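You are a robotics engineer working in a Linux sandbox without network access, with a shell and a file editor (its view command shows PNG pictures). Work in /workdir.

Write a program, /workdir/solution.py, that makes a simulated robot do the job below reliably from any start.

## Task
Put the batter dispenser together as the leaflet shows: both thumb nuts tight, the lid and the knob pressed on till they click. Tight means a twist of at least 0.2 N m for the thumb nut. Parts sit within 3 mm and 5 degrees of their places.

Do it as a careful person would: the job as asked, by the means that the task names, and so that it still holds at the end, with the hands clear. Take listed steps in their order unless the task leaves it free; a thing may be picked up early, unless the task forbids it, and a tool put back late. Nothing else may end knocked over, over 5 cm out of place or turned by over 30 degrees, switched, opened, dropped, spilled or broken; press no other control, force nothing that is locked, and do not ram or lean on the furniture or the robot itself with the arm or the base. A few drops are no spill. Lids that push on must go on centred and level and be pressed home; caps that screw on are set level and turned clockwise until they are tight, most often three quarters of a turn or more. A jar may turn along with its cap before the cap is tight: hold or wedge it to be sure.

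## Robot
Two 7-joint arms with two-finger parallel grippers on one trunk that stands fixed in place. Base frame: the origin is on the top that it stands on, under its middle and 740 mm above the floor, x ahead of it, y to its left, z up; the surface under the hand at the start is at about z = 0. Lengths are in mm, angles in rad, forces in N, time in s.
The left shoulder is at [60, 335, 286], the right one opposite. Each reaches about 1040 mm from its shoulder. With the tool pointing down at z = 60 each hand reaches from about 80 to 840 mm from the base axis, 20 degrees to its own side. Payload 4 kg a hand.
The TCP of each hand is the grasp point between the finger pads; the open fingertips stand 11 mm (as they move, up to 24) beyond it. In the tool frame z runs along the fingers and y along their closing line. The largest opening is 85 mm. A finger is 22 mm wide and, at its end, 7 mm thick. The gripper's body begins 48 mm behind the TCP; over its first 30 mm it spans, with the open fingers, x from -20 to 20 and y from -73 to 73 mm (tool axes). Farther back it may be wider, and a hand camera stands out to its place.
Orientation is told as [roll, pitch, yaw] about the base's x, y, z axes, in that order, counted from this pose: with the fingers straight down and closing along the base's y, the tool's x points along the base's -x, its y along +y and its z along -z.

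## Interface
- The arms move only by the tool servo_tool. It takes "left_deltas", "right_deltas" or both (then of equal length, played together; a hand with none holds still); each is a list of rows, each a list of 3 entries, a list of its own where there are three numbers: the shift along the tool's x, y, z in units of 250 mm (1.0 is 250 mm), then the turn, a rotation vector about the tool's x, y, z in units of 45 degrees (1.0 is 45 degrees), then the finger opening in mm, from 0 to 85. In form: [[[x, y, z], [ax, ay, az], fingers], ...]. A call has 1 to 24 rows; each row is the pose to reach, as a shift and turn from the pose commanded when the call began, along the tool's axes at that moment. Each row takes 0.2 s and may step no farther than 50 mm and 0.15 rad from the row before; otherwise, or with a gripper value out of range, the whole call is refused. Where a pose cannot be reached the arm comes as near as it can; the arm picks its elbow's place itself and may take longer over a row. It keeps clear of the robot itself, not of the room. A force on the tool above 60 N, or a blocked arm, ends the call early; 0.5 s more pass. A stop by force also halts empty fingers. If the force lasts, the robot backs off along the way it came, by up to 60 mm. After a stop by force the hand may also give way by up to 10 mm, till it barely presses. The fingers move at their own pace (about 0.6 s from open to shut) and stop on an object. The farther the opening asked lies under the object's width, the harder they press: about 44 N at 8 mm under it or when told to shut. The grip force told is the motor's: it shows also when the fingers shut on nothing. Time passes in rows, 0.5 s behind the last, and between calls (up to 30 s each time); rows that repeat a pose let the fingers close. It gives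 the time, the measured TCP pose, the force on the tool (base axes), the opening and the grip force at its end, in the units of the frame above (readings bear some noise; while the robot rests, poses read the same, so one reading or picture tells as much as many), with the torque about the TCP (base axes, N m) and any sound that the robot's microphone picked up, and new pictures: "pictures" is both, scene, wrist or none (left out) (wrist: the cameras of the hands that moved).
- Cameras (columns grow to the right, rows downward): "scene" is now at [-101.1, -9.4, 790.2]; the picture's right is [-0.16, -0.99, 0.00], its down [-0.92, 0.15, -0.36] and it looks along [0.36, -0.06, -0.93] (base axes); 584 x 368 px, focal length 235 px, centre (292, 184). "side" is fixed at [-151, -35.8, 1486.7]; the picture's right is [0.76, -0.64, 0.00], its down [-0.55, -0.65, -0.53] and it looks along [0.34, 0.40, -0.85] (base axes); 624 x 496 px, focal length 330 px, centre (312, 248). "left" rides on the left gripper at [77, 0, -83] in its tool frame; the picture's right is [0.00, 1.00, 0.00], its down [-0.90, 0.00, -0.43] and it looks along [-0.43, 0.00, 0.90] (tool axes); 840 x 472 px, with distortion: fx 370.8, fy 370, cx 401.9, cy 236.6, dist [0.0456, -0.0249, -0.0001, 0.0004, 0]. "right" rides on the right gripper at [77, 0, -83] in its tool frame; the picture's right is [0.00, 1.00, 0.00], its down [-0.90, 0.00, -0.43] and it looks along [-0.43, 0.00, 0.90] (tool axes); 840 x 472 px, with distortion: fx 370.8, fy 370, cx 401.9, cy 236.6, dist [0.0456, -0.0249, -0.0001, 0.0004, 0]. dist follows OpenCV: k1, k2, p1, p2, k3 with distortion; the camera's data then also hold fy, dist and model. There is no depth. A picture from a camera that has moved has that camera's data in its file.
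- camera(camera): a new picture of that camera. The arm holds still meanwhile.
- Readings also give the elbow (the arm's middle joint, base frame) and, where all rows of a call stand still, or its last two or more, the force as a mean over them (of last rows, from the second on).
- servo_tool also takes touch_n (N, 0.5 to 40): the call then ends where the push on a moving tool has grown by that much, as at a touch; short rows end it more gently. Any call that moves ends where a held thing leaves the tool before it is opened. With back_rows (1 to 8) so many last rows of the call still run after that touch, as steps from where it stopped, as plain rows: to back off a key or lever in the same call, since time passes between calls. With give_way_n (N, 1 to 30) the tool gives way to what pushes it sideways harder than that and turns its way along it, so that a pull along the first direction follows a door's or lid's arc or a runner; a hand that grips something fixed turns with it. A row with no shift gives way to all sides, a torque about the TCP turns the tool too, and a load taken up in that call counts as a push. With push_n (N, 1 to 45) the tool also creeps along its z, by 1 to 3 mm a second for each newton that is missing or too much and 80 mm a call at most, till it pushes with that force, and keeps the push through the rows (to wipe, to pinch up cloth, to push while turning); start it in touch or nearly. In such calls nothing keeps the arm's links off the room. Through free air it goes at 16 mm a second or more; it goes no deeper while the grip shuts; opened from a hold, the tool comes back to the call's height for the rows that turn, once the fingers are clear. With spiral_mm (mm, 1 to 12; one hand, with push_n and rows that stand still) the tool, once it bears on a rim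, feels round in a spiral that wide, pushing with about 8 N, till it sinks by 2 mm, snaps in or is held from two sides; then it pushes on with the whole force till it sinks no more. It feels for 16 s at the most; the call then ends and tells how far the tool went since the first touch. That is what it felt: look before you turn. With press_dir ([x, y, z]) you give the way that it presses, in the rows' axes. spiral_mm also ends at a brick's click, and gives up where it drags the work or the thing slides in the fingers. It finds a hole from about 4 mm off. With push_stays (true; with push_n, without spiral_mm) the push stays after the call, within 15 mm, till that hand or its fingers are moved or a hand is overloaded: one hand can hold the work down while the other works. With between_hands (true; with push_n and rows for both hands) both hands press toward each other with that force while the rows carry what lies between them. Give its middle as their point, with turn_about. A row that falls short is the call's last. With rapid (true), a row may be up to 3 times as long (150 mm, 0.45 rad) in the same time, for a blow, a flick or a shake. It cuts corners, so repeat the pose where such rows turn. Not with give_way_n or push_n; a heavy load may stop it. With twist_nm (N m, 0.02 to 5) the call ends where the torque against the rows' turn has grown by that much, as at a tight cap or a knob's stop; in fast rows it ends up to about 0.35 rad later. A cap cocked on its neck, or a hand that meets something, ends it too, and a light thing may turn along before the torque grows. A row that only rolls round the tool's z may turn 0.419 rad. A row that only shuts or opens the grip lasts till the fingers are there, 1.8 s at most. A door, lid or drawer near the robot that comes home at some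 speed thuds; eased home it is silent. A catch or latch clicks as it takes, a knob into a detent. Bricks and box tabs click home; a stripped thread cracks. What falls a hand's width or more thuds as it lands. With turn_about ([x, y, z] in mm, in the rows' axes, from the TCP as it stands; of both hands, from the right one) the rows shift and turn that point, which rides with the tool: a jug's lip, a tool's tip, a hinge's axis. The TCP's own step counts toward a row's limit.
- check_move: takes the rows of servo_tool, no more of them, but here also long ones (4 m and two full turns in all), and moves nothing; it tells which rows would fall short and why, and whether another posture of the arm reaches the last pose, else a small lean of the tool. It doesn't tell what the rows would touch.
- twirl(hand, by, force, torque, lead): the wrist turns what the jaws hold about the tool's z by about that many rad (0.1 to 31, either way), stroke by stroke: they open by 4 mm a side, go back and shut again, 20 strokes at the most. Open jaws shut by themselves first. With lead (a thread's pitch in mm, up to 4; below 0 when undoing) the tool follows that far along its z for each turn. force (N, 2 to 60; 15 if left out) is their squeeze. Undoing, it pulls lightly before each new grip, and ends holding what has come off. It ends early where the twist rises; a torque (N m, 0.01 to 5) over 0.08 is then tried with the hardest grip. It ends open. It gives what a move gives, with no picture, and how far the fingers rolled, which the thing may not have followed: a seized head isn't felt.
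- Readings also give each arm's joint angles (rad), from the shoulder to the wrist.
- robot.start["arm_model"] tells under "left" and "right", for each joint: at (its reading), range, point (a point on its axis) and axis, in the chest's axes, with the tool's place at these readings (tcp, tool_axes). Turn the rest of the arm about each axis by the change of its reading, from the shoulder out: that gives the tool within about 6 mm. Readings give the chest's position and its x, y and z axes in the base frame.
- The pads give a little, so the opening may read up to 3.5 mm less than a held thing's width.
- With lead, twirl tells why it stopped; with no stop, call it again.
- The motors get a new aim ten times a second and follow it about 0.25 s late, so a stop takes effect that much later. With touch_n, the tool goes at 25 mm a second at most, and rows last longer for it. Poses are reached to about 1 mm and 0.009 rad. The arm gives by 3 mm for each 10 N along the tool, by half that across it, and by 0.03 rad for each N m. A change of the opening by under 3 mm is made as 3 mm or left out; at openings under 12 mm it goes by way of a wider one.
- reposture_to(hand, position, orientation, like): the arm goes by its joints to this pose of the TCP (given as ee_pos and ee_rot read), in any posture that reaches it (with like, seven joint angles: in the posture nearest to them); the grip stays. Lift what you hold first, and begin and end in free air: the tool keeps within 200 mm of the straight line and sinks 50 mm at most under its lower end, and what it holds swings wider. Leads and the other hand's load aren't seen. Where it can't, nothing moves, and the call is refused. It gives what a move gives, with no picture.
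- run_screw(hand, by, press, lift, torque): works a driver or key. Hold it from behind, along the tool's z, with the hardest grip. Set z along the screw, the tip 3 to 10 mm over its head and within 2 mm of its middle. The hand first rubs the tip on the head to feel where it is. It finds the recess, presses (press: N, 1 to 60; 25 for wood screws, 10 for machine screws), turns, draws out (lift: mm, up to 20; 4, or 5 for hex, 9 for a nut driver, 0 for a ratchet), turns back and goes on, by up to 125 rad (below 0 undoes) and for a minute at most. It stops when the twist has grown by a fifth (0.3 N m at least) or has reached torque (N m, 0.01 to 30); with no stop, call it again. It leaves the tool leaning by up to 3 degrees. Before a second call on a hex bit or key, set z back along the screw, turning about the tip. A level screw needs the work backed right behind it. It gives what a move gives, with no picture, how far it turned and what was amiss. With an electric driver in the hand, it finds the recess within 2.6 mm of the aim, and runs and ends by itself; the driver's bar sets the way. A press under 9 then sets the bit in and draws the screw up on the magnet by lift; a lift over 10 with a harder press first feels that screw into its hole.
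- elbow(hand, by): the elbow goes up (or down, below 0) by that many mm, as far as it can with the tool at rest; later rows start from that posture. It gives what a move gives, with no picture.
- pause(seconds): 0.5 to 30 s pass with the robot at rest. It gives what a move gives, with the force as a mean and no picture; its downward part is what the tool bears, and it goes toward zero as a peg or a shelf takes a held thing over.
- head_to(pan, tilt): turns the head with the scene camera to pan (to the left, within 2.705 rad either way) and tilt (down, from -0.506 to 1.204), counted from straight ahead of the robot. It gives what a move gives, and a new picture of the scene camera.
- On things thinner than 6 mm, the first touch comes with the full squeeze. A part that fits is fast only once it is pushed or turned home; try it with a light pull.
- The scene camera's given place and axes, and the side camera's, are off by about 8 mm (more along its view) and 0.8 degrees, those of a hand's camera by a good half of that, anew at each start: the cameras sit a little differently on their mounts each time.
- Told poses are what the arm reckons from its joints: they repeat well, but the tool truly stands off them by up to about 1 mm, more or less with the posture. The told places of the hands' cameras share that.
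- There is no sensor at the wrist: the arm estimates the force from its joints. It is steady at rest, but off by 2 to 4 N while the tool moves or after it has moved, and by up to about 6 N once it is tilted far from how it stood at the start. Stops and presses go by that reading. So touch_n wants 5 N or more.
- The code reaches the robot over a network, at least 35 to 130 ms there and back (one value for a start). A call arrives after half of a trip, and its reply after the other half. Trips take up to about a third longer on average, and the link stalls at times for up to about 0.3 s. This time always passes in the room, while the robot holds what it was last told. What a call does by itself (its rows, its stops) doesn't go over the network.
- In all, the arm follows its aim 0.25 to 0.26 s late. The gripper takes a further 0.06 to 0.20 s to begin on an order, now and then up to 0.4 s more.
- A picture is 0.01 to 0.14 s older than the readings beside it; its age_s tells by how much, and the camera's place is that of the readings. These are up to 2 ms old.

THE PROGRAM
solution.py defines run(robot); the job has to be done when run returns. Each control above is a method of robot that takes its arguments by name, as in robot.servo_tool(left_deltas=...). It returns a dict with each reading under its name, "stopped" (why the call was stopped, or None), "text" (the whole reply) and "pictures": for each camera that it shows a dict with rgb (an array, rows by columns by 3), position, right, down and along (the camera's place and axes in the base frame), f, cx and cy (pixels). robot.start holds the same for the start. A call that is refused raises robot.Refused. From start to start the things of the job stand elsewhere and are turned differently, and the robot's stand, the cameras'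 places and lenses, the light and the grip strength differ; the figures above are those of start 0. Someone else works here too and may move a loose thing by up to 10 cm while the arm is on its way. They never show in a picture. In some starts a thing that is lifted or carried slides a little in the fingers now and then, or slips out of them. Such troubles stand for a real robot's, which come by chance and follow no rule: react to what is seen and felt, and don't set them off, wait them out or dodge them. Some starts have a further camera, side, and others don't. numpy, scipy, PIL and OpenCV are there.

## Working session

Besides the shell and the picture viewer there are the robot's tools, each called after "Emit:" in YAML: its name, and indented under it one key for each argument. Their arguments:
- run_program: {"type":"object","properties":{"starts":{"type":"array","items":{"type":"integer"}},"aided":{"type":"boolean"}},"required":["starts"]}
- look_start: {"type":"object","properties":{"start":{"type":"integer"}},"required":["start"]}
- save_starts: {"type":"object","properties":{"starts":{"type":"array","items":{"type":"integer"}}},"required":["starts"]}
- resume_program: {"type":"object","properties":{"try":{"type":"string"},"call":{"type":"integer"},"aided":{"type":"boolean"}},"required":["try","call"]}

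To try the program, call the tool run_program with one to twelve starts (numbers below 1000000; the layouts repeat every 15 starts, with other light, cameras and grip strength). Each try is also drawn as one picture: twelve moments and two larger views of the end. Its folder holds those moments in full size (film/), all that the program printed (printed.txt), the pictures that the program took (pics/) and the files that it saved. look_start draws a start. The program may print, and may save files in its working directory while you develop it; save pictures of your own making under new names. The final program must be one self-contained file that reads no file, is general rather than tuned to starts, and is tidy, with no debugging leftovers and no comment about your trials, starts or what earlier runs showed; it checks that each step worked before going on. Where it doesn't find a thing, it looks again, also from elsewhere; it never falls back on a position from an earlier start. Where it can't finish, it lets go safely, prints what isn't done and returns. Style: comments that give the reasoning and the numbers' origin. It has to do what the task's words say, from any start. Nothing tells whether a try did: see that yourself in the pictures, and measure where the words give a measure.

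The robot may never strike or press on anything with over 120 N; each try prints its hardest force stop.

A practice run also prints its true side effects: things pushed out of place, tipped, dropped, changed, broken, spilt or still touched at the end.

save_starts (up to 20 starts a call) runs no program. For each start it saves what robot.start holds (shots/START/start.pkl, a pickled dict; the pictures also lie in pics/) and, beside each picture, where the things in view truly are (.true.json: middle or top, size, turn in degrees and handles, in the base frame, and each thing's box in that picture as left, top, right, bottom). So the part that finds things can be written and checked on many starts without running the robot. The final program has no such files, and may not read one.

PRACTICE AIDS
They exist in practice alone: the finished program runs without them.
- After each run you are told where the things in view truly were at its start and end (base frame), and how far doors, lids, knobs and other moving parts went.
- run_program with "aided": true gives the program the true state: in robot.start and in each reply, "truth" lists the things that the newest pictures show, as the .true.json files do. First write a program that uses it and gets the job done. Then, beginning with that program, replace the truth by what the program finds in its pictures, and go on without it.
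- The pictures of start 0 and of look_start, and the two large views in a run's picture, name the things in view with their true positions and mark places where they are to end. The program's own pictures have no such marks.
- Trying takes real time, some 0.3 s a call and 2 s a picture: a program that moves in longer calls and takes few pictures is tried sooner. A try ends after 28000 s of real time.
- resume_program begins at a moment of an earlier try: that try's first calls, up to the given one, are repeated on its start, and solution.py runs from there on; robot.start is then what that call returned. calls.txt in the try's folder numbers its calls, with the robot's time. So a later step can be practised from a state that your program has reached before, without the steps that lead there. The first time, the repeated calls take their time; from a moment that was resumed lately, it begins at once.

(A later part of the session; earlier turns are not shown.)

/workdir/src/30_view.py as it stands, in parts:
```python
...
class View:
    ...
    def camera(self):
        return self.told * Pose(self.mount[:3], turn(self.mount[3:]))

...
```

View /workdir/pics/m.png

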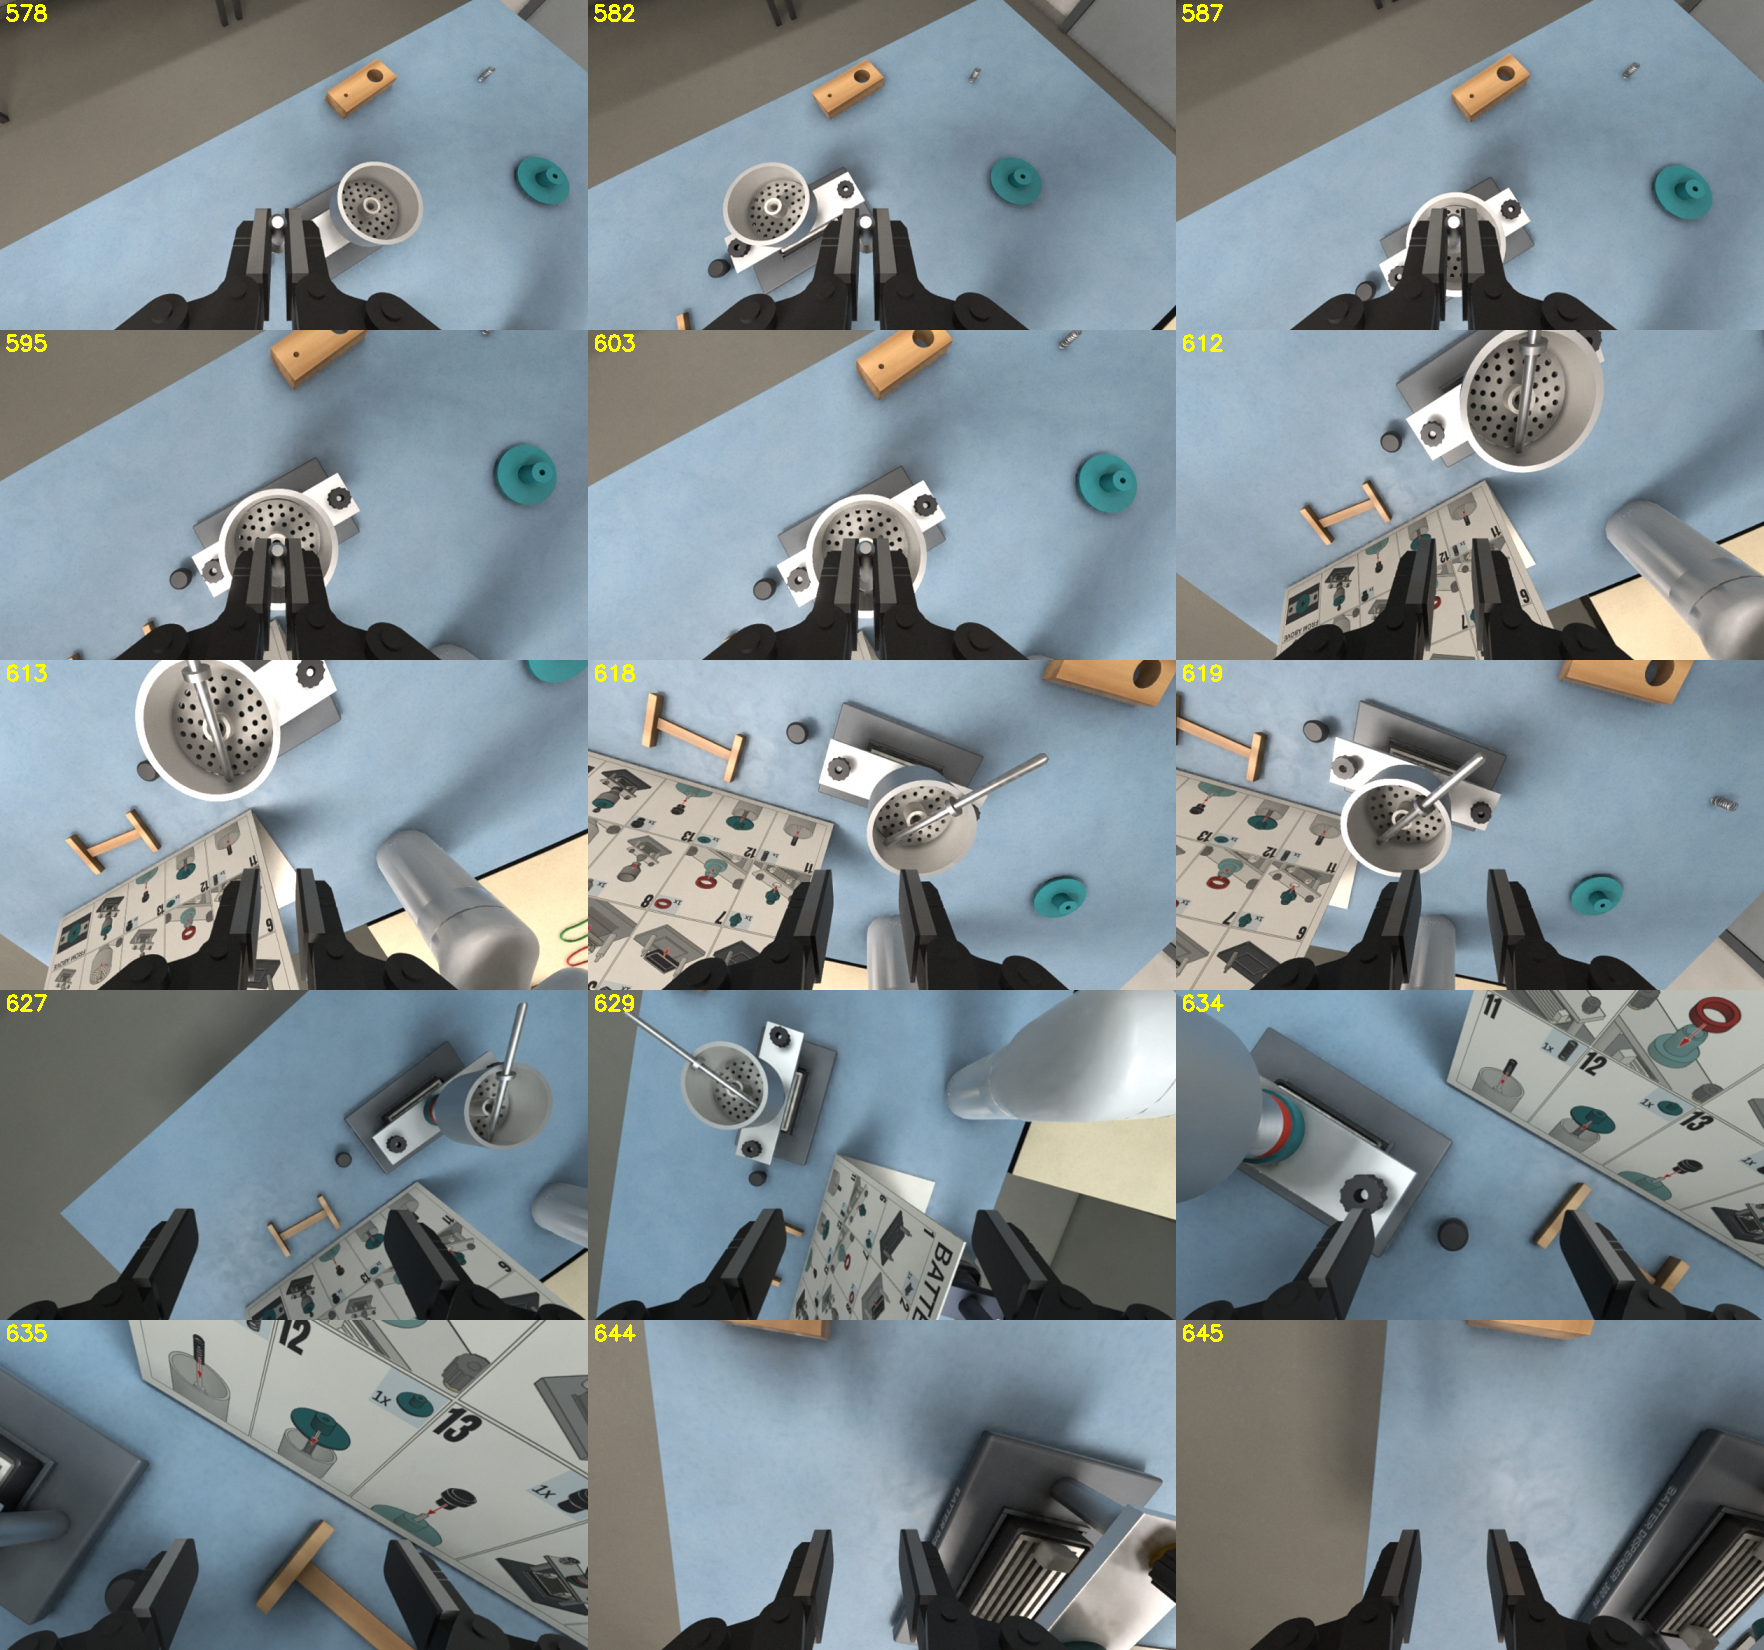

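```bash
cd /workdir; sed -n 110,220p src/45_plan.py; cat src/35_fit.py
```

```text
    return Round(radius, -radius, np.linalg.norm(end - start) + radius, place=toward(start, end))


def room(arm, joints, things, gap=None):
    """The clearance (mm) at these joint angles: as the hand is, or empty and open by gap."""
    if joints is None:
        return -np.inf
    elbow, wrist, tool = arm.links(joints)
    # Points with the berth that each needs: the hand's body is known less well than the fingers,
    # and the arm's links are 50 mm thick.
    groups = [(tool.outer(finger_shape(round(gap or arm.gap)).skin(7)), 0),
              (tool.outer(HAND_BODY.skin(16)), 8),
              (np.linspace(elbow, wrist, 10), 60),
              (np.linspace(elbow, (elbow + arm.shoulder) / 2, 6), 60)]
    if arm.load and not gap:
        groups.append(((tool * arm.carry).outer(arm.load.shape.skin(8)), 0))
    points = np.vstack([group for group, _ in groups])
    berth = np.concatenate([np.full(len(group), extra) for group, extra in groups])
    if (points[:, 2] - berth).min() < -1:
        return -np.inf
    least = FAR
    for thing in things:
        near = np.linalg.norm(points - thing.middle, axis=1) < thing.shape.radius + berth + least
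        if near.any():
            # The robot's own parts are only roughly measured, so room to them counts half.
            weight = 0.5 if thing.name == "robot" else 1.0
            least = min(least, weight * (thing.distance(points[near]) - berth[near]).min())
        if thing.name == "leaflet" and thing.distance(arm.shoulder) < 130:
            # This near, the upper arm's root passes it closely in any posture and would come
            # down on its top edge at about 1.25 rad, so here the angle stands for the clearance.
            least = min(least, 200 * (1.15 - joints[1]))
    return least


def best_turn(arm, name, pose, hold, gap, things, lift, least=1.0):
    """The turn of the part's frame that leaves the hand most room to come down on it by lift.

    Returns a score, which is below zero if no turn leaves the least room (mm), and the turn.
    """
    best = (-1.0, 0.0)
    for spin in np.arange(0, 2 * np.pi, np.pi if name in OBLONG else np.pi / 12):
        tool = pose * at(yaw=spin) * hold
        joints = arm.posture(tool)
        if joints is None or tool.R[2, 2] > -0.2:
            continue
        # A wrist in mid range and a bent elbow leave freedom for looking and correcting, and
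        # fingers that close along the ground don't press the part into it.
        ease = (3 - 0.5 * abs(joints[6]) - 3 * ramp(joints[3], 0.7, 0.3)
                - 20 * abs(tool.R[2, 1]) * (pose.tilt > LYING))
        clear = 20.0
        shifts = [np.linspace(0, lift * way, 5) for way in (UP, way_off(pose, tool))]
        for shift in np.unique(np.vstack(shifts), axis=0):
            clear = min(clear, room(arm, arm.posture(tool.shifted(shift)), things, gap))
            if clear < least or clear - least + ease < best[0]:
                break
        else:
            best = (clear - least + ease, spin)
    return best


def way_is_clear(arm, start, end, things, margin):
    """Whether the arm keeps this margin while its joints go evenly from start to end."""
    # The steps are short enough that nothing thin is passed between two of them.
    length = np.linalg.norm(arm.links(end)[2].p - arm.links(start)[2].p)
    count = max(np.abs(end - start).max() / 0.07, length / max(margin + 5, 12))
    steps = np.linspace(start, end, int(count) + 3)[1:]
    # Every fourth step first, as that finds most obstacles sooner.
    steps = np.vstack([steps[first::4] for first in (2, 0, 1, 3)])
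    return all(room(arm, joints, things) >= margin for joints in steps)


def lifted(arm, tool, height, draw):
    """The tool brought up to this height, and drawn toward a spot well ahead of the shoulder:
    by the share draw, or as far as it takes to be in reach."""
    tool = tool.raised(max(0, height - tool.p[2]))
    ahead = arm.station(-0.3, 420, tool.p[2])
    for share in np.linspace(draw, 1, 16):
        pose = tool.shifted(share * (ahead.p - tool.p))
        if arm.posture(pose) is not None:
            return pose
    return ahead


def route(arm, goal, things, lowest):
    """Joint angles that lead to the goal: up, across by the lowest clear way, and down."""
    ends = ((arm.tool, arm.joints), (goal, arm.posture(goal)))
    rooms = [room(arm, joints, things) for _, joints in ends]

    @lru_cache(maxsize=None)
    def stop_over(end, draw, height, margin):
        """The joint angles of a stop over that end; None unless it is reached with room."""
        tool, joints = ends[end]
        top = arm.posture(lifted(arm, tool, height, draw))
        if (room(arm, top, things + [TABLE]) >= margin
                and way_is_clear(arm, joints, top, things, min(margin, rooms[end]) - 3)):
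            return top

    def cost(way):
        # A load may slide down by 15 mm, so twice that margin is worth a higher way.
        margin, (draw_up, up), (draw_over, over) = way
        return {30: 0, 15: 200, 5: 900}[margin] + 1.1 * up + over + 250 * (draw_up + draw_over)

    stops = [list(product((0, 0.3, 1), np.arange(max(lowest, z), max(520, z + 1), 25)))
             for z in (arm.tool.p[2], goal.p[2])]
    ways = product((30, 15, 5), *stops) if ends[1][1] is not None else ()
    for margin, first, last in sorted(ways, key=cost):
        up = stop_over(0, *first, margin)
        over = None if up is None else stop_over(1, *last, margin)
        if over is not None and way_is_clear(arm, up, over, things + [TABLE], margin):
            return [up, over, ends[1][1]]
    raise Trouble(f"no clear way for the {arm.side} arm")


# ---------------------------------------------------------------- fitting shapes to pictures

# The mm that a pixel should span where only a thing's outline counts: the spring's coils merge
# at half their pitch, and the lines printed on the leaflet fade at five times their width.
BLUR = {"spring": 1.3, "leaflet": 5.0}


class Edges:
    """The edge points of a thing that one view shows, and where the picture has them."""

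    def __init__(self, view, thing, others):
        eye = thing.pose.inner(view.camera.p)
        distance = np.linalg.norm(eye - thing.shape.middle)
        if thing.name in BLUR:
            view = view.coarser(max(1, round(BLUR[thing.name] * view.lens[0, 0] / distance)))
        self.pixel = distance / view.lens[0, 0]
        points, ways = thing.shape.edges(eye, max(4 * self.pixel, thing.shape.radius / 40))
        shown = in_sight(view.camera.p, thing.pose.outer(points), [thing])
        whole = shown.sum()
        others = others + [rider for rider in view.riders if rider.name != thing.name]
        shown[shown] = view.shows(thing.pose.outer(points[shown]), others)
        self.view, self.thing, self.points, self.ways = view, thing, points[shown], ways[shown]
        self.share = shown.sum() / max(whole, 1) if shown.sum() >= 8 else 0.0

    def lay_out(self):
        """Project the points, and note by how many pixels each moves across its edge per mm
        and per rad of the thing, and of the camera on its mount."""
        view, pose, camera = self.view, self.thing.pose, self.view.camera
        points = pose.outer(self.points)
        self.pixels = view.project(points)
        self.along = unit(view.project(points + 0.1 * self.ways @ pose.R.T) - self.pixels)
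        self.normal = self.along[:, ::-1] * (-1, 1)
        shift = np.stack([((view.project(points + 0.1 * axis) - self.pixels) * self.normal).sum(1)
                          for axis in np.eye(3)], 1) / 0.1
        self.by_thing = np.c_[shift, np.cross(points - self.thing.middle, shift)]
        self.by_mount = -np.c_[shift @ camera.R, np.cross(points - camera.p, shift) @ camera.R]

    def slopes(self, reach):
        """The picture's slope across each edge, in half pixels from -reach to reach."""
        offsets = np.arange(-2 * reach - 1, 2 * reach + 2) / 2
        line = self.pixels[:, None] + self.normal[:, None] * offsets[:, None]
        free = self.view.sample(self.view.free, line[:, 1:-1])

        def across(image):
            tone = sum(self.view.sample(image, line + k * self.along[:, None])
                       for k in (-1.5, 0, 1.5)) / 3
            return np.linalg.norm(np.atleast_3d(tone[:, 2:] - tone[:, :-2]), axis=2) * free

        slopes = across(self.view.tone)
        if self.thing.name in ("rod", "spring") and self.thing.pose.tilt > LYING:
            # Thin steel that lies down shows a glint and a shadow beside its outline. So where
            # the table's colour ends, that alone counts.
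            outline = across(self.view.layers["table"]) / 40
            slopes = np.where(outline.max(1, keepdims=True) > 0.7, outline, slopes)
        return slopes

    def peaks(self, reach):
        """For each point, how far off its edge lies (pixels), and how much that counts."""
        self.lay_out()
        slopes = self.slopes(reach + 1)
        left, here, right = slopes[:, :-2], slopes[:, 1:-1], slopes[:, 2:]
        offsets = np.arange(-2 * reach - 1, 2 * reach + 2) / 2
        merit = here * (here >= right) * (here > left) * np.exp(-0.5 * (offsets / reach) ** 2)
        best = np.arange(len(merit)), merit.argmax(1)
        left, here, right = left[best], here[best], right[best]
        miss = offsets[best[1]] + 0.25 * (left - right) / np.minimum(left - 2 * here + right, -1e-6)
        miss = np.where(merit[best] > 0, miss, reach)
        sharp = ramp(here - 1.5 * self.view.grain, 0, 0.5) * (merit[best] > 0)
        return miss, sharp / (1 + (1.5 * miss / reach) ** 2) ** 2

    def support(self):
        """The share of the points that lie on an edge of the picture."""
        return float(self.peaks(2)[1].mean())


# Steps spread evenly over six dimensions, for the rough search of a fit.
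TRIALS = np.vstack([np.zeros(6), np.random.default_rng(0).uniform(-1, 1, (1200, 6))])

# The errors of neighbouring edge points go together, so a whole view counts only as much as
# 25 points that are each good to half a pixel.
VIEW_WEIGHT = 25 / 0.5 ** 2


def fit(thing, views, others, spread, frame=None):
    """Move the thing onto its edges in the views; return the support that it finds (0 to 1).

    spread tells how far it may be off: three shifts (mm) along the axes of frame and three turns
    (rad) about them. Without a frame these are the base's axes through the thing's middle.
    """
    frame = frame or Pose(thing.middle)
    lever = np.cross(frame.R.T, thing.middle - frame.p).T
    basis = np.block([[frame.R, lever], [np.zeros((3, 3)), frame.R]]) * spread
    if thing.name not in OBLONG:
        # A round part's roll about its own axis doesn't show, so tilting it must not roll it.
        axis = thing.pose.R[:, 2]
        basis[3:, 3:5] -= np.outer(axis, axis @ basis[3:, 3:5])
    moved = np.zeros(6)

    def sightings():
        return [e for e in (Edges(view, thing, others) for view in views) if e.share > 0.1]

    edges = sightings()
    for scale in (1.0, 0.5, 0.2) if edges else ():
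        merit = 0
        for e in edges:
            e.lay_out()
            moves = (scale * TRIALS) @ (e.by_thing @ basis).T
            reach = int(min(np.abs(moves).max(), 60)) + 2
            sharp = np.sqrt(ramp(e.slopes(reach) - e.view.grain, 0, 2)).astype(np.float32)
            sharp = cv2.GaussianBlur(sharp, (0, 1), 0.5 + reach / 6)
            columns = np.rint(2 * (moves + reach)).astype(int).clip(0, 4 * reach)
            merit = merit + e.share * sharp[np.arange(len(sharp)), columns].mean(1)
        step = scale * TRIALS[np.argmax(merit * (1 - 0.02 * scale * (TRIALS ** 2).sum(1)))]
        thing.nudge(basis @ step)
        moved += step
    edges = sightings()
    for reach in (3, 2, 2, 2) if edges else ():
        normal, pull = np.eye(6), -moved
        for e in edges:
            miss, weight = e.peaks(reach)
            rows, weight = e.by_thing @ basis, weight * VIEW_WEIGHT * e.share / len(weight)
            normal, pull = normal + rows.T * weight @ rows, pull + rows.T @ (weight * miss)
        step = np.linalg.solve(normal, pull)
        thing.nudge(basis @ step)
        moved += step
    if not edges:
        return 0.0
    return float(np.average([e.support() for e in edges], weights=[e.share for e in edges]))


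TRUST = {"spring": 0.8}  # its coarse outline finds some support at any corner


def fit_either(thing, views, others, likely, possible, frame=None):
    """Fit within the likely spread, or within the possible one where that gives a clearly other
    pose with clearly more support: more freedom always finds a little more."""
    twin = copy(thing)
    support = fit(thing, views, others, likely, frame)
    rival = fit(twin, views, others, possible, frame)
    corners = thing.shape.corners
    change = np.linalg.norm(twin.pose.outer(corners) - thing.pose.outer(corners), axis=1).max()
    if rival * TRUST.get(thing.name, 1) > support + 0.08 and (change > 2 or support < 0.4):
        thing.pose, support = twin.pose, rival
    return support


def likeness(thing, view, earlier):
    """How alike the fine detail is in two views, where the later one has the thing (up to 1)."""
    pixels, details = view.project(thing.pose.outer(thing.shape.skin(1))), []
    for each in (view, earlier):
        fine, coarse = (cv2.GaussianBlur(each.tone.mean(2), (0, 0), blur) for blur in (1, 4))
        details.append(each.sample(fine - coarse, pixels))
    return np.corrcoef(details)[0, 1]


def scan(thing, views, others):
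    """Shift the thing over the table, by up to half its radius, to where the pictures change most
    across its edges and least along them. Returns how well they do there (0 to 1)."""
    steps = np.linspace(-0.5, 0.5, 21) * thing.shape.radius
    shifts, merit = grid_of(steps, steps, [0]), np.zeros(len(steps) ** 2)
    for e in (Edges(view, thing, others) for view in views):
        if e.share > 0.1:
            e.lay_out()
            view, some = e.view, slice(None, None, len(e.points) // 120 + 1)
            pixels = view.project(shifts[:, None] + thing.pose.outer(e.points[some]))
            half = max(1.5, thing.shape.radius / 35 / e.pixel)
            across, along = (np.linalg.norm(view.sample(view.tone, pixels + step)
                                            - view.sample(view.tone, pixels - step), axis=2)
                             for step in (half * e.normal[some], half * e.along[some]))
            sharp = np.sqrt(ramp(across - 2 * along, 0, 2)) * view.sample(view.free, pixels)
            merit += e.share * sharp.mean(1) / len(views)
    thing.pose = thing.pose.shifted(shifts[merit.argmax()])
    return merit.max()


def calibrate(arms, things, views, others, reaches):
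    """Adjust the cameras' mounts and the things' places on the table until all views agree."""
    size = 6 * len(arms) + 3 * len(things)
    # The mounts are told to within about 5 mm and half a degree.
    prior = np.r_[np.tile([5.0] * 3 + [0.01] * 3, len(arms)), np.tile([10, 10, 0.1], len(things))]
    for count, reach in enumerate(reaches):
        if count % 3 == 0:
            edges = [Edges(view, thing, [t for t in others if t is not thing])
                     for view in views if view.arm in arms for thing in things]
        normal, pull = np.diag(prior ** -2.0), np.zeros(size)
        pull[:6 * len(arms)] = -np.concatenate([arm.mount for arm in arms])
        pull /= prior ** 2
        for e in (e for e in edges if e.share > 0.4):
            miss, weight = e.peaks(reach)
            rows, weight = np.zeros((len(miss), size)), weight * VIEW_WEIGHT * e.share / len(miss)
            first = 6 * arms.index(e.view.arm)
            rows[:, first:first + 6] = e.by_mount
            first = 6 * len(arms) + 3 * things.index(e.thing)
            rows[:, first:first + 3] = e.by_thing[:, [0, 1, 5]]
            normal, pull = normal + rows.T * weight @ rows, pull + rows.T @ (weight * miss)
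        step = np.linalg.solve(normal, pull)
        for arm, change in zip(arms, step[:6 * len(arms)].reshape(-1, 6)):
            arm.mount += change
        for thing, (x, y, yaw) in zip(things, step[6 * len(arms):].reshape(-1, 3)):
            thing.nudge(np.array([x, y, 0, 0, 0, yaw]))
```

```bash
cd /workdir; sed -n 520,600p runs/058_start160/calls.txt | awk '{printf "%s %s %s | ", $1,$2,substr($4,1,5)}'; echo; grep -n "def rests_of" -A32 src/40_find.py; cat dev/rec.py dev/main.py dev/resume.py dev/drop.py
```

```text
520 1201.1 servo | 521 1202.1 servo | 522 1204.7 servo | 523 1205.4 servo | 524 1206.1 servo | 525 1206.9 servo | 526 1208.0 servo | 527 1209.3 servo | 528 1210.3 repos | 529 1211.7 repos | 530 1214.7 repos | 531 1223.7 repos | 532 1224.7 repos | 533 1225.6 servo | 534 1226.8 repos | 535 1228.9 repos | 536 1229.8 repos | 537 1230.8 servo | 538 1232.9 repos | 539 1233.8 repos | 540 1236.2 servo | 541 1237.2 servo | 542 1238.5 servo | 543 1239.2 servo | 544 1240.0 servo | 545 1240.7 servo | 546 1242.2 servo | 547 1246.9 servo | 548 1247.6 servo | 549 1248.5 servo | 550 1249.4 servo | 551 1250.1 servo | 552 1251.0 servo | 553 1251.8 servo | 554 1253.3 servo | 555 1255.0 servo | 556 1255.8 servo | 557 1256.7 servo | 558 1257.5 servo | 559 1258.3 servo | 560 1259.0 servo | 561 1259.8 servo | 562 1261.3 servo | 563 1262.4 servo | 564 1263.4 servo | 565 1264.3 servo | 566 1266.2 servo | 567 1268.0 servo | 568 1269.2 servo | 569 1270.1 servo | 570 1272.1 repos | 571 1275.1 repos | 572 1276.1 servo | 573 1277.7 servo | 574 1279.0 repos | 575 1281.6 repos | 576 1284.2 repos | 577 1284.9 repos | 578 1285.8 repos | 579 1289.0 repos | 580 1292.2 repos | 581 1293.2 servo | 582 1295.5 repos | 583 1296.5 servo | 584 1302.0 repos | 585 1308.8 repos | 586 1309.8 repos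 | 587 1310.8 servo | 588 1312.5 servo | 589 1323.1 repos | 590 1327.0 repos | 591 1331.1 repos | 592 1331.8 repos | 593 1332.7 repos | 594 1335.5 repos | 595 1338.3 repos | 596 1339.4 repos | 597 1340.3 servo | 598 1341.8 servo | 599 1343.3 repos | 600 1347.9 repos | 
20:def rests_of(name):
21-    """The ways in which the part can lie on a level top: on any side of its outline, seen
22-    along x, over which its middle of mass stands. Flat parts are taken to stay upright."""
23-    if name not in ("nut", "nozzle", "hopper", "rod", "spring", "knob"):
24-        return [Pose()]
25-    shape, rests = SHAPES[name], []
26-    mass = shape.skin(3).mean(0)[1:]
27-    outline = cv2.convexHull(shape.corners[:, 1:].astype(np.float32))[:, 0].astype(float)
28-    for start, end in zip(outline, np.roll(outline, -1, 0)):
29-        length, way = np.linalg.norm(end - start), unit(end - start)
30-        if way[1] > -0.01 and length > 6 and -3 < (mass - start) @ way < length + 3:
31-            pose = Pose(R=turn((-heading(way), 0, 0)))
32-            rests.append(pose.raised(-pose.outer(shape.corners)[:, 2].min()))
33-    # The spring's two ends are alike.
34-    return sorted(rests, key=lambda rest: rest.tilt)[:2 if name == "spring" else None]
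35-
36-
37-def disc(centre, radius):
38-    """A round area, as a polygon."""
39-    return centre[:2] + circle_samples(radius, 0, radius / 3)[:, :2]
40-
41-
42-def inside(area, points):
43-    """How far each point lies inside the polygon."""
44-    outline = area.astype(np.float32)
45-    return np.array([cv2.pointPolygonTest(outline, (float(p[0]), float(p[1])), True)
46-                     for p in points])
47-
48-
49-class Chart:
50-    """A grid of square cells over an area, onto which pictures are thrown."""
51-
52-    def __init__(self, area, border, cell):


# ---- development recorder
import pickle, time, traceback, sys, base64
DIAG=open('diag.txt','w')
TRACE=open('trace.txt','w')
def diag(*a): print(*a,file=DIAG,flush=True)
TRUE_NAMES={'dispenser stand':'stand','drip tray':'tray','drip grid':'grid','bridge plate':'bridge','nozzle':'nozzle','seal ring':'ring','hopper':'hopper','strainer':'strainer','valve rod':'rod','spring':'spring','thumb nut':'nut','hopper lid':'lid','lift knob':'knob','leaflet':'leaflet','drying block':'block','wooden rest':'rest'}
class Recorder:
    def __init__(s, robot):
        s._r=robot; s.start=robot.start; s.Refused=robot.Refused; s.log=[]; s.n=0; s.last=dict(robot.start); s.truth=[]; s.tag=''
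    def __getattr__(s,name):
        f=getattr(s._r,name)
        def call(**kw):
            try: d=f(**kw)
            except s.Refused as e: diag('   [%d] REFUSED'%s.n,name,str(e)[:150],np.round(kw.get('like',0),2)); raise
            s.n+=1
            if d.get('pictures'): s.truth=d.get('truth') or []
            s.last.update({k:v for k,v in d.items() if k not in('pictures','truth')})
            side='left' if 'left_deltas' in kw or kw.get('hand')=='left' else 'right'
            print(s.n,name,side[0],s.tag,d['t'],*[d[side+k] for k in('_ee_pos','_ee_rot','_joint angles','_contact_force','_finger_gap')],file=TRACE,flush=True)
            for l in d['text'].split('\n'):
                if not l.startswith(('t:','stops so far','left_','right_','chest','head pan','left joints','right joints','truth')) and l.strip():
                    diag('   [%d] NOTE'%s.n,l.split('; the commanded')[0][:200],'| z',d[side+'_ee_pos'][2],'F',d[side+'_contact_force'],'M',d[side+'_moment'],'gap',d[side+'_finger_gap'])
            for cam,p in (d.get('pictures') or {}).items():
                q=dict(p); q['png']=cv2.imencode('.png',q.pop('rgb'))[1]
                job=s.__dict__.get('job')
                s.log.append(dict(n=s.n,cam=cam,pic=q,truth=d.get('truth'),tag=s.tag,state=job and state_of(job),read={k:v for k,v in s.last.items() if k not in('pictures','text','arm_model','truth')}))
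            return d
        return call
    def save(s): pickle.dump(s.log,open('log.pkl','wb'))
def state_of(job):
    T=[t for t in job.things if t is not UNKNOWN]
    return dict(things=[(t.name,t.pose.p.tolist(),t.pose.R.tolist(),t.loose) for t in T],built=[T.index(t) for t in job.built if t in T],table=None if job.table is None else job.table.tolist(),
        mounts={a.side:a.mount.tolist() for a in job.arms},tuned=[a.side for a in job.tuned],busy=job.busy and job.busy.side,load={a.side:T.index(a.load) for a in job.arms if a.load in T})
def restore(job,st):
    job.things=[]
    for n,p,R,l in st['things']:
        job.things.append(Thing(n,Pose(p,R))); job.things[-1].loose=l
    job.built=[job.things[i] for i in st['built']]; job.table=np.array(st['table'])
    for a in job.arms:
        a.mount[:]=st['mounts'][a.side]
        if a.side in st['tuned']: job.tuned.append(a)
        if a.side==st['busy']: job.busy=a
RESUME=None; SKIP=()
def versus(thing):
    T=[t for t in REC.truth if TRUE_NAMES.get(t['name'])==thing.name]
    if not T: return ''
    t=min(T,key=lambda t:np.linalg.norm(thing.middle-t['centre']))
    return 'err %s%s'%(np.round(thing.middle-t['centre'],1),' truetilt %s'%t['tilt'] if t['tilt'] else '')
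_fit=fit
def fit(thing,views,others,spread,frame=None):
    before=thing.pose; m=thing.middle; s=_fit(thing,views,others,spread,frame); f=sys._getframe(1); caller=f.f_code.co_name
    if caller=='fit_either': fit.last=fit.last[-1:]+[s]
    elif caller not in('judge','identify','<lambda>'): report(caller,thing,views,'%.2f'%s,before,m,frame)
    return s
fit.last=[]
def report(caller,thing,views,s,before,m,frame):
    axes=frame.R if frame else np.eye(3)
    diag('   [%d] %s %s x%d sup %s moved %s %s at %s %s %s'%(REC.n,caller,thing.name,len(views),s,np.round((thing.middle-m)@axes,1),np.round(np.degrees(rotvec_of(thing.pose.R@before.R.T))@axes,1),np.round(thing.pose.p,1),'tilt %.1f'%np.degrees(thing.pose.tilt) if thing.pose.tilt>.01 else '',versus(thing)))
_either=fit_either
def fit_either(thing,views,others,a,b,frame=None):
    before=thing.pose; m=thing.middle; s=_either(thing,views,others,a,b,frame)
    report(sys._getframe(1).f_code.co_name,thing,views,'%.2f/%.2f'%tuple(fit.last),before,m,frame); return s
_find=find
def find(t,*a,**k):
    o=_find(t,*a,**k); diag('   [%d] find'%REC.n,t.name,*['%.2f %s t%d |'%(s,np.round(x.middle),np.degrees(x.pose.tilt)) for s,x in o[:2]],a[5].name if len(a)>5 else ''); return o
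def traced(cls,name,after=None):
    f=getattr(cls,name)
    def g(self,*a,**k):
        REC.tag=name
        try: o=f(self,*a,**k)
        except Trouble as e: diag('   [%d] %s raised %s: %s'%(REC.n,name,type(e).__name__,e)); raise
        if after: after(self,o,*a)
        return o
    setattr(cls,name,g)
traced(Job,'take',lambda s,o,part,plan:diag('   [%d] took'%REC.n,part.name,plan.arm.side,'lean',round(np.degrees(np.pi-plan.hold.tilt)),'gap',plan.arm.gap))
traced(Job,'tune_camera',lambda s,o,arm:diag('   mount',arm.side,np.round(arm.mount[:3],2),np.round(arm.mount[3:]*1000,1)))
traced(Job,'take_stock',lambda s,o:[diag('   mount',a.side,np.round(a.mount[:3],2),np.round(a.mount[3:]*1000,1)) for a in s.arms])
traced(Job,'set_in',lambda s,o,step,arm:diag('   [%d] set in, over seat by'%REC.n,np.round(s.seat_of(step).inner(arm.load.pose.p),1)))
for n in('tighten','press','check_seated','hunt','recover'): traced(Job,n)
_do=Job.do
def do(self,step):
    diag('== step',STEPS.index(step),step.part,'call',REC.n,'t',round(REC.last['t']),'real',round(time.time()-T0))
    if not any(a.load for a in self.arms): pickle.dump((STEPS.index(step),state_of(self)),open('ck_%d.pkl'%REC.n,'wb'))
    return _do(self,step)
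Job.do=do
def run(robot):
    global REC,T0
    REC=Recorder(robot); T0=time.time(); np.set_printoptions(suppress=True,precision=2,linewidth=200)
    job=REC.job=Job(REC); first=0
    try:
        if RESUME:
            first,st,REC.n=RESUME; restore(job,st)
        else:
            job.open_up(); job.take_stock()
        for step in STEPS[first:]:
            if step.part not in SKIP: job.persevere(step)
        job.travel(job.busy,job.parking(job.busy))
        print('ALL DONE')
    except Exception as e:
        diag(traceback.format_exc()); print('FAILED after',len(job.built),repr(e))
    import resource; print('real',round(time.time()-T0),'cpu',round(time.process_time()),'MB',resource.getrusage(0).ru_maxrss//1024); REC.save()
_route=route
def route(arm,goal,things,lowest):
    try: return _route(arm,goal,things,lowest)
    except Trouble:
        diag('   [%d] NOROUTE'%REC.n,arm.side,np.round(arm.joints,2),'goal',np.round(goal.p),arm.posture(goal),'rooms',room(arm,arm.joints,things),room(arm,arm.posture(goal),things))
        pickle.dump(dict(state=state_of(REC.job),side=arm.side,joints=arm.joints,gap=arm.gap,goal=(goal.p,goal.R),lowest=lowest,carry=arm.load and (arm.carry.p,arm.carry.R)),open('noroute_%d.pkl'%REC.n,'wb')); raise
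import sys,pickle,glob,subprocess
run,n=sys.argv[1],int(sys.argv[2])
first,st=pickle.load(open(glob.glob(f'/workdir/runs/{run}*/ck_{n}.pkl')[0],'rb'))
subprocess.run('sh /workdir/dev/build.sh dev/rec.py dev/main.py',shell=True)
open('/workdir/solution.py','a').write(f'\nRESUME={(first,st,n)!r}\n')

DROP=[]
_carry=Job.carry_over
def carry_over(self,arm):
    if arm.load.name in DROP:
        DROP.remove(arm.load.name); way=unit((self.named('stand')[0].pose.p-arm.tool.p)*(1,1,0))
        rng=np.random.default_rng(int(abs(arm.tool.p[0])*10))
        for k in range(20):
            end=arm.tool.shifted(about_z(rng.uniform(-1,1)*k/5)@way*60)
            if all(room(arm,arm.posture(arm.tool.shifted((end.p-arm.tool.p)*s)),self.obstacles(arm))>10 for s in(.3,.6,1)): break
        else: end=arm.tool
        diag('   [%d] FORCED DROP'%REC.n,arm.load.name,'bottom %.0f'%arm.load.bottom,np.round(end.p-arm.tool.p))
        arm.asked=GRIPS[arm.load.name].width+8; arm.line_to(end,step=15)
    return _carry(self,arm)
Job.carry_over=carry_over
_hunt=Job.hunt
def hunt(self,name):
    _hunt(self,name); t=self.things[-1]; diag('   [%d] hunted'%REC.n,t.name,np.round(t.middle),'tilt %.0f'%np.degrees(t.pose.tilt),versus(t))
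Job.hunt=hunt
```

```bash
cd /workdir; cat > solution.py <<'E'
def run(robot):
    for cam in ("right", "scene"):
        d = robot.camera(camera=cam)
        for t in d.get("truth") or []:
            if t["name"] in ("valve rod", "hopper"):
                print(cam, t)
    d = robot.pause(seconds=0.5)
    print(d["right_ee_pos"], d["right_ee_rot"], d["right_finger_gap"])
E
```

```text
(no output)
```

Emit:
resume_program:
  try: "058_start160"
  call: 406
  aided: true

```text
start 160: the program ran to its end; ended at 1048 s after 3 calls; force stops 0; side effects: bd rod is still touched; picture: runs/059_start160/film.png
truly, at the start (base frame, mm): dispenser stand middle [375.0, -231.0, 48.0], turned 88.0 degrees; drip tray middle [536.0, -187.0, 9.0], turned 138.0 degrees; drip grid middle [476.0, -31.0, 14.0], turned -80.0 degrees; bridge plate middle [332.0, 56.0, 18.0], turned 81.0 degrees; nozzle middle [491.0, -374.0, 30.0], turned 72.0 degrees; seal ring middle [547.0, 150.0, 4.0], turned -142.0 degrees; hopper middle [315.0, -461.0, 50.0], turned 108.0 degrees; strainer middle [457.0, -540.0, 14.0], turned 80.0 degrees; valve rod middle [577.0, -388.0, 72.0], turned 95.0 degrees; spring middle [468.0, -680.0, 16.0], turned -86.0 degrees; thumb nut middle [616.0, -29.0, 9.0], turned -106.0 degrees; thumb nut middle [446.0, 92.0, 9.0], turned -157.0 degrees; hopper lid middle [246.0, -594.0, 17.0], turned 15.0 degrees; lift knob middle [389.0, -81.0, 14.0], turned 85.0 degrees; drying block middle [581.0, -433.0, 15.0], turned 95.0 degrees; wooden rest middle [332.0, 56.0, 7.0], turned 81.0 degrees
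truly, at the end (base frame, mm): dispenser stand middle [375.0, -230.0, 48.0], turned 88.0 degrees; drip tray middle [375.0, -230.0, 25.0], turned -92.0 degrees; drip grid middle [376.0, -230.0, 34.0], turned -92.0 degrees; bridge plate middle [375.0, -230.0, 82.0], turned 88.0 degrees; nozzle middle [375.0, -229.0, 90.0], turned 40.0 degrees; seal ring middle [375.0, -229.0, 100.0], turned -150.0 degrees; hopper middle [375.0, -230.0, 154.0], turned 157.0 degrees; strainer middle [376.0, -230.0, 168.0], turned 124.0 degrees; valve rod middle [376.0, -236.0, 255.0], turned -58.0 degrees; thumb nut middle [372.0, -312.0, 95.0], turned -176.0 degrees; thumb nut middle [378.0, -148.0, 95.0], turned 166.0 degrees; hopper lid middle [246.0, -594.0, 17.0], turned 15.0 degrees; lift knob middle [389.0, -81.0, 14.0], turned 85.0 degrees; drying block middle [581.0, -433.0, 15.0], turned 95.0 degrees; leaflet middle [172.0, 52.0, 133.0], turned 89.0 degrees; wooden rest middle [332.0, 55.0, 7.0], turned 81.0 degrees
right {'name': 'hopper', 'centre': [375.0, -230.0, 154.0], 'size': [88.0, 88.0, 100.0], 'yaw': 157.0, 'tilt': 0, 'foot_top_z': [104.0, 204.0]}
right {'name': 'valve rod', 'centre': [376.0, -236.0, 255.0], 'size': [16.0, 16.0, 144.0], 'yaw': -58.0, 'tilt': 7, 'foot_top_z': [183.0, 328.0]}
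scene {'name': 'hopper', 'centre': [375.0, -230.0, 154.0], 'size': [88.0, 88.0, 100.0], 'yaw': 157.0, 'tilt': 0, 'foot_top_z': [104.0, 204.0]}
scene {'name': 'valve rod', 'centre': [376.0, -236.0, 255.0], 'size': [16.0, 16.0, 144.0], 'yaw': -58.0, 'tilt': 7, 'foot_top_z': [183.0, 328.0]}
[378.1, -244.0, 313.6] [-0.024, 1.183, -1.361] 6.7
```

Emit:
resume_program:
  try: "058_start160"
  call: 541
  aided: true

```text
start 160: the program ran to its end; ended at 1238 s after 3 calls; force stops 0; side effects: bd rod is still touched; picture: runs/060_start160/film.png
truly, at the start (base frame, mm): dispenser stand middle [375.0, -231.0, 48.0], turned 88.0 degrees; drip tray middle [536.0, -187.0, 9.0], turned 138.0 degrees; drip grid middle [476.0, -31.0, 14.0], turned -80.0 degrees; bridge plate middle [332.0, 56.0, 18.0], turned 81.0 degrees; nozzle middle [491.0, -374.0, 30.0], turned 72.0 degrees; seal ring middle [547.0, 150.0, 4.0], turned -142.0 degrees; hopper middle [315.0, -461.0, 50.0], turned 108.0 degrees; strainer middle [457.0, -540.0, 14.0], turned 80.0 degrees; valve rod middle [577.0, -388.0, 72.0], turned 95.0 degrees; spring middle [468.0, -680.0, 16.0], turned -86.0 degrees; thumb nut middle [616.0, -29.0, 9.0], turned -106.0 degrees; thumb nut middle [446.0, 92.0, 9.0], turned -157.0 degrees; hopper lid middle [246.0, -594.0, 17.0], turned 15.0 degrees; lift knob middle [389.0, -81.0, 14.0], turned 85.0 degrees; drying block middle [581.0, -433.0, 15.0], turned 95.0 degrees; wooden rest middle [332.0, 56.0, 7.0], turned 81.0 degrees
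truly, at the end (base frame, mm): dispenser stand middle [375.0, -230.0, 48.0], turned 88.0 degrees; drip tray middle [375.0, -230.0, 25.0], turned -92.0 degrees; drip grid middle [376.0, -230.0, 34.0], turned -92.0 degrees; bridge plate middle [375.0, -230.0, 82.0], turned 88.0 degrees; nozzle middle [375.0, -229.0, 90.0], turned 40.0 degrees; hopper middle [375.0, -229.0, 154.0], turned 158.0 degrees; strainer middle [375.0, -227.0, 168.0], turned 125.0 degrees; valve rod middle [375.0, -228.0, 272.0], turned 163.0 degrees; spring middle [468.0, -680.0, 16.0], turned -86.0 degrees; thumb nut middle [372.0, -312.0, 95.0], turned -176.0 degrees; thumb nut middle [378.0, -148.0, 95.0], turned 166.0 degrees; hopper lid middle [246.0, -594.0, 17.0], turned 15.0 degrees; lift knob middle [389.0, -81.0, 14.0], turned 85.0 degrees; leaflet middle [172.0, 52.0, 133.0], turned 89.0 degrees; wooden rest middle [332.0, 55.0, 7.0], turned 81.0 degrees; drying block middle [581.0, -433.0, 15.0], turned 95.0 degrees
right {'name': 'hopper', 'centre': [375.0, -229.0, 154.0], 'size': [88.0, 88.0, 100.0], 'yaw': 158.0, 'tilt': 0, 'foot_top_z': [104.0, 204.0]}
right {'name': 'valve rod', 'centre': [375.0, -228.0, 272.0], 'size': [16.0, 16.0, 144.0], 'yaw': 163.0, 'tilt': 4, 'foot_top_z': [199.0, 345.0]}
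scene {'name': 'hopper', 'centre': [375.0, -229.0, 154.0], 'size': [88.0, 88.0, 100.0], 'yaw': 158.0, 'tilt': 0, 'foot_top_z': [104.0, 204.0]}
scene {'name': 'valve rod', 'centre': [375.0, -228.0, 272.0], 'size': [16.0, 16.0, 144.0], 'yaw': 163.0, 'tilt': 4, 'foot_top_z': [199.0, 345.0]}
[365.7, -223.0, 341.2] [-0.003, 0.743, 2.581] 6.7
```

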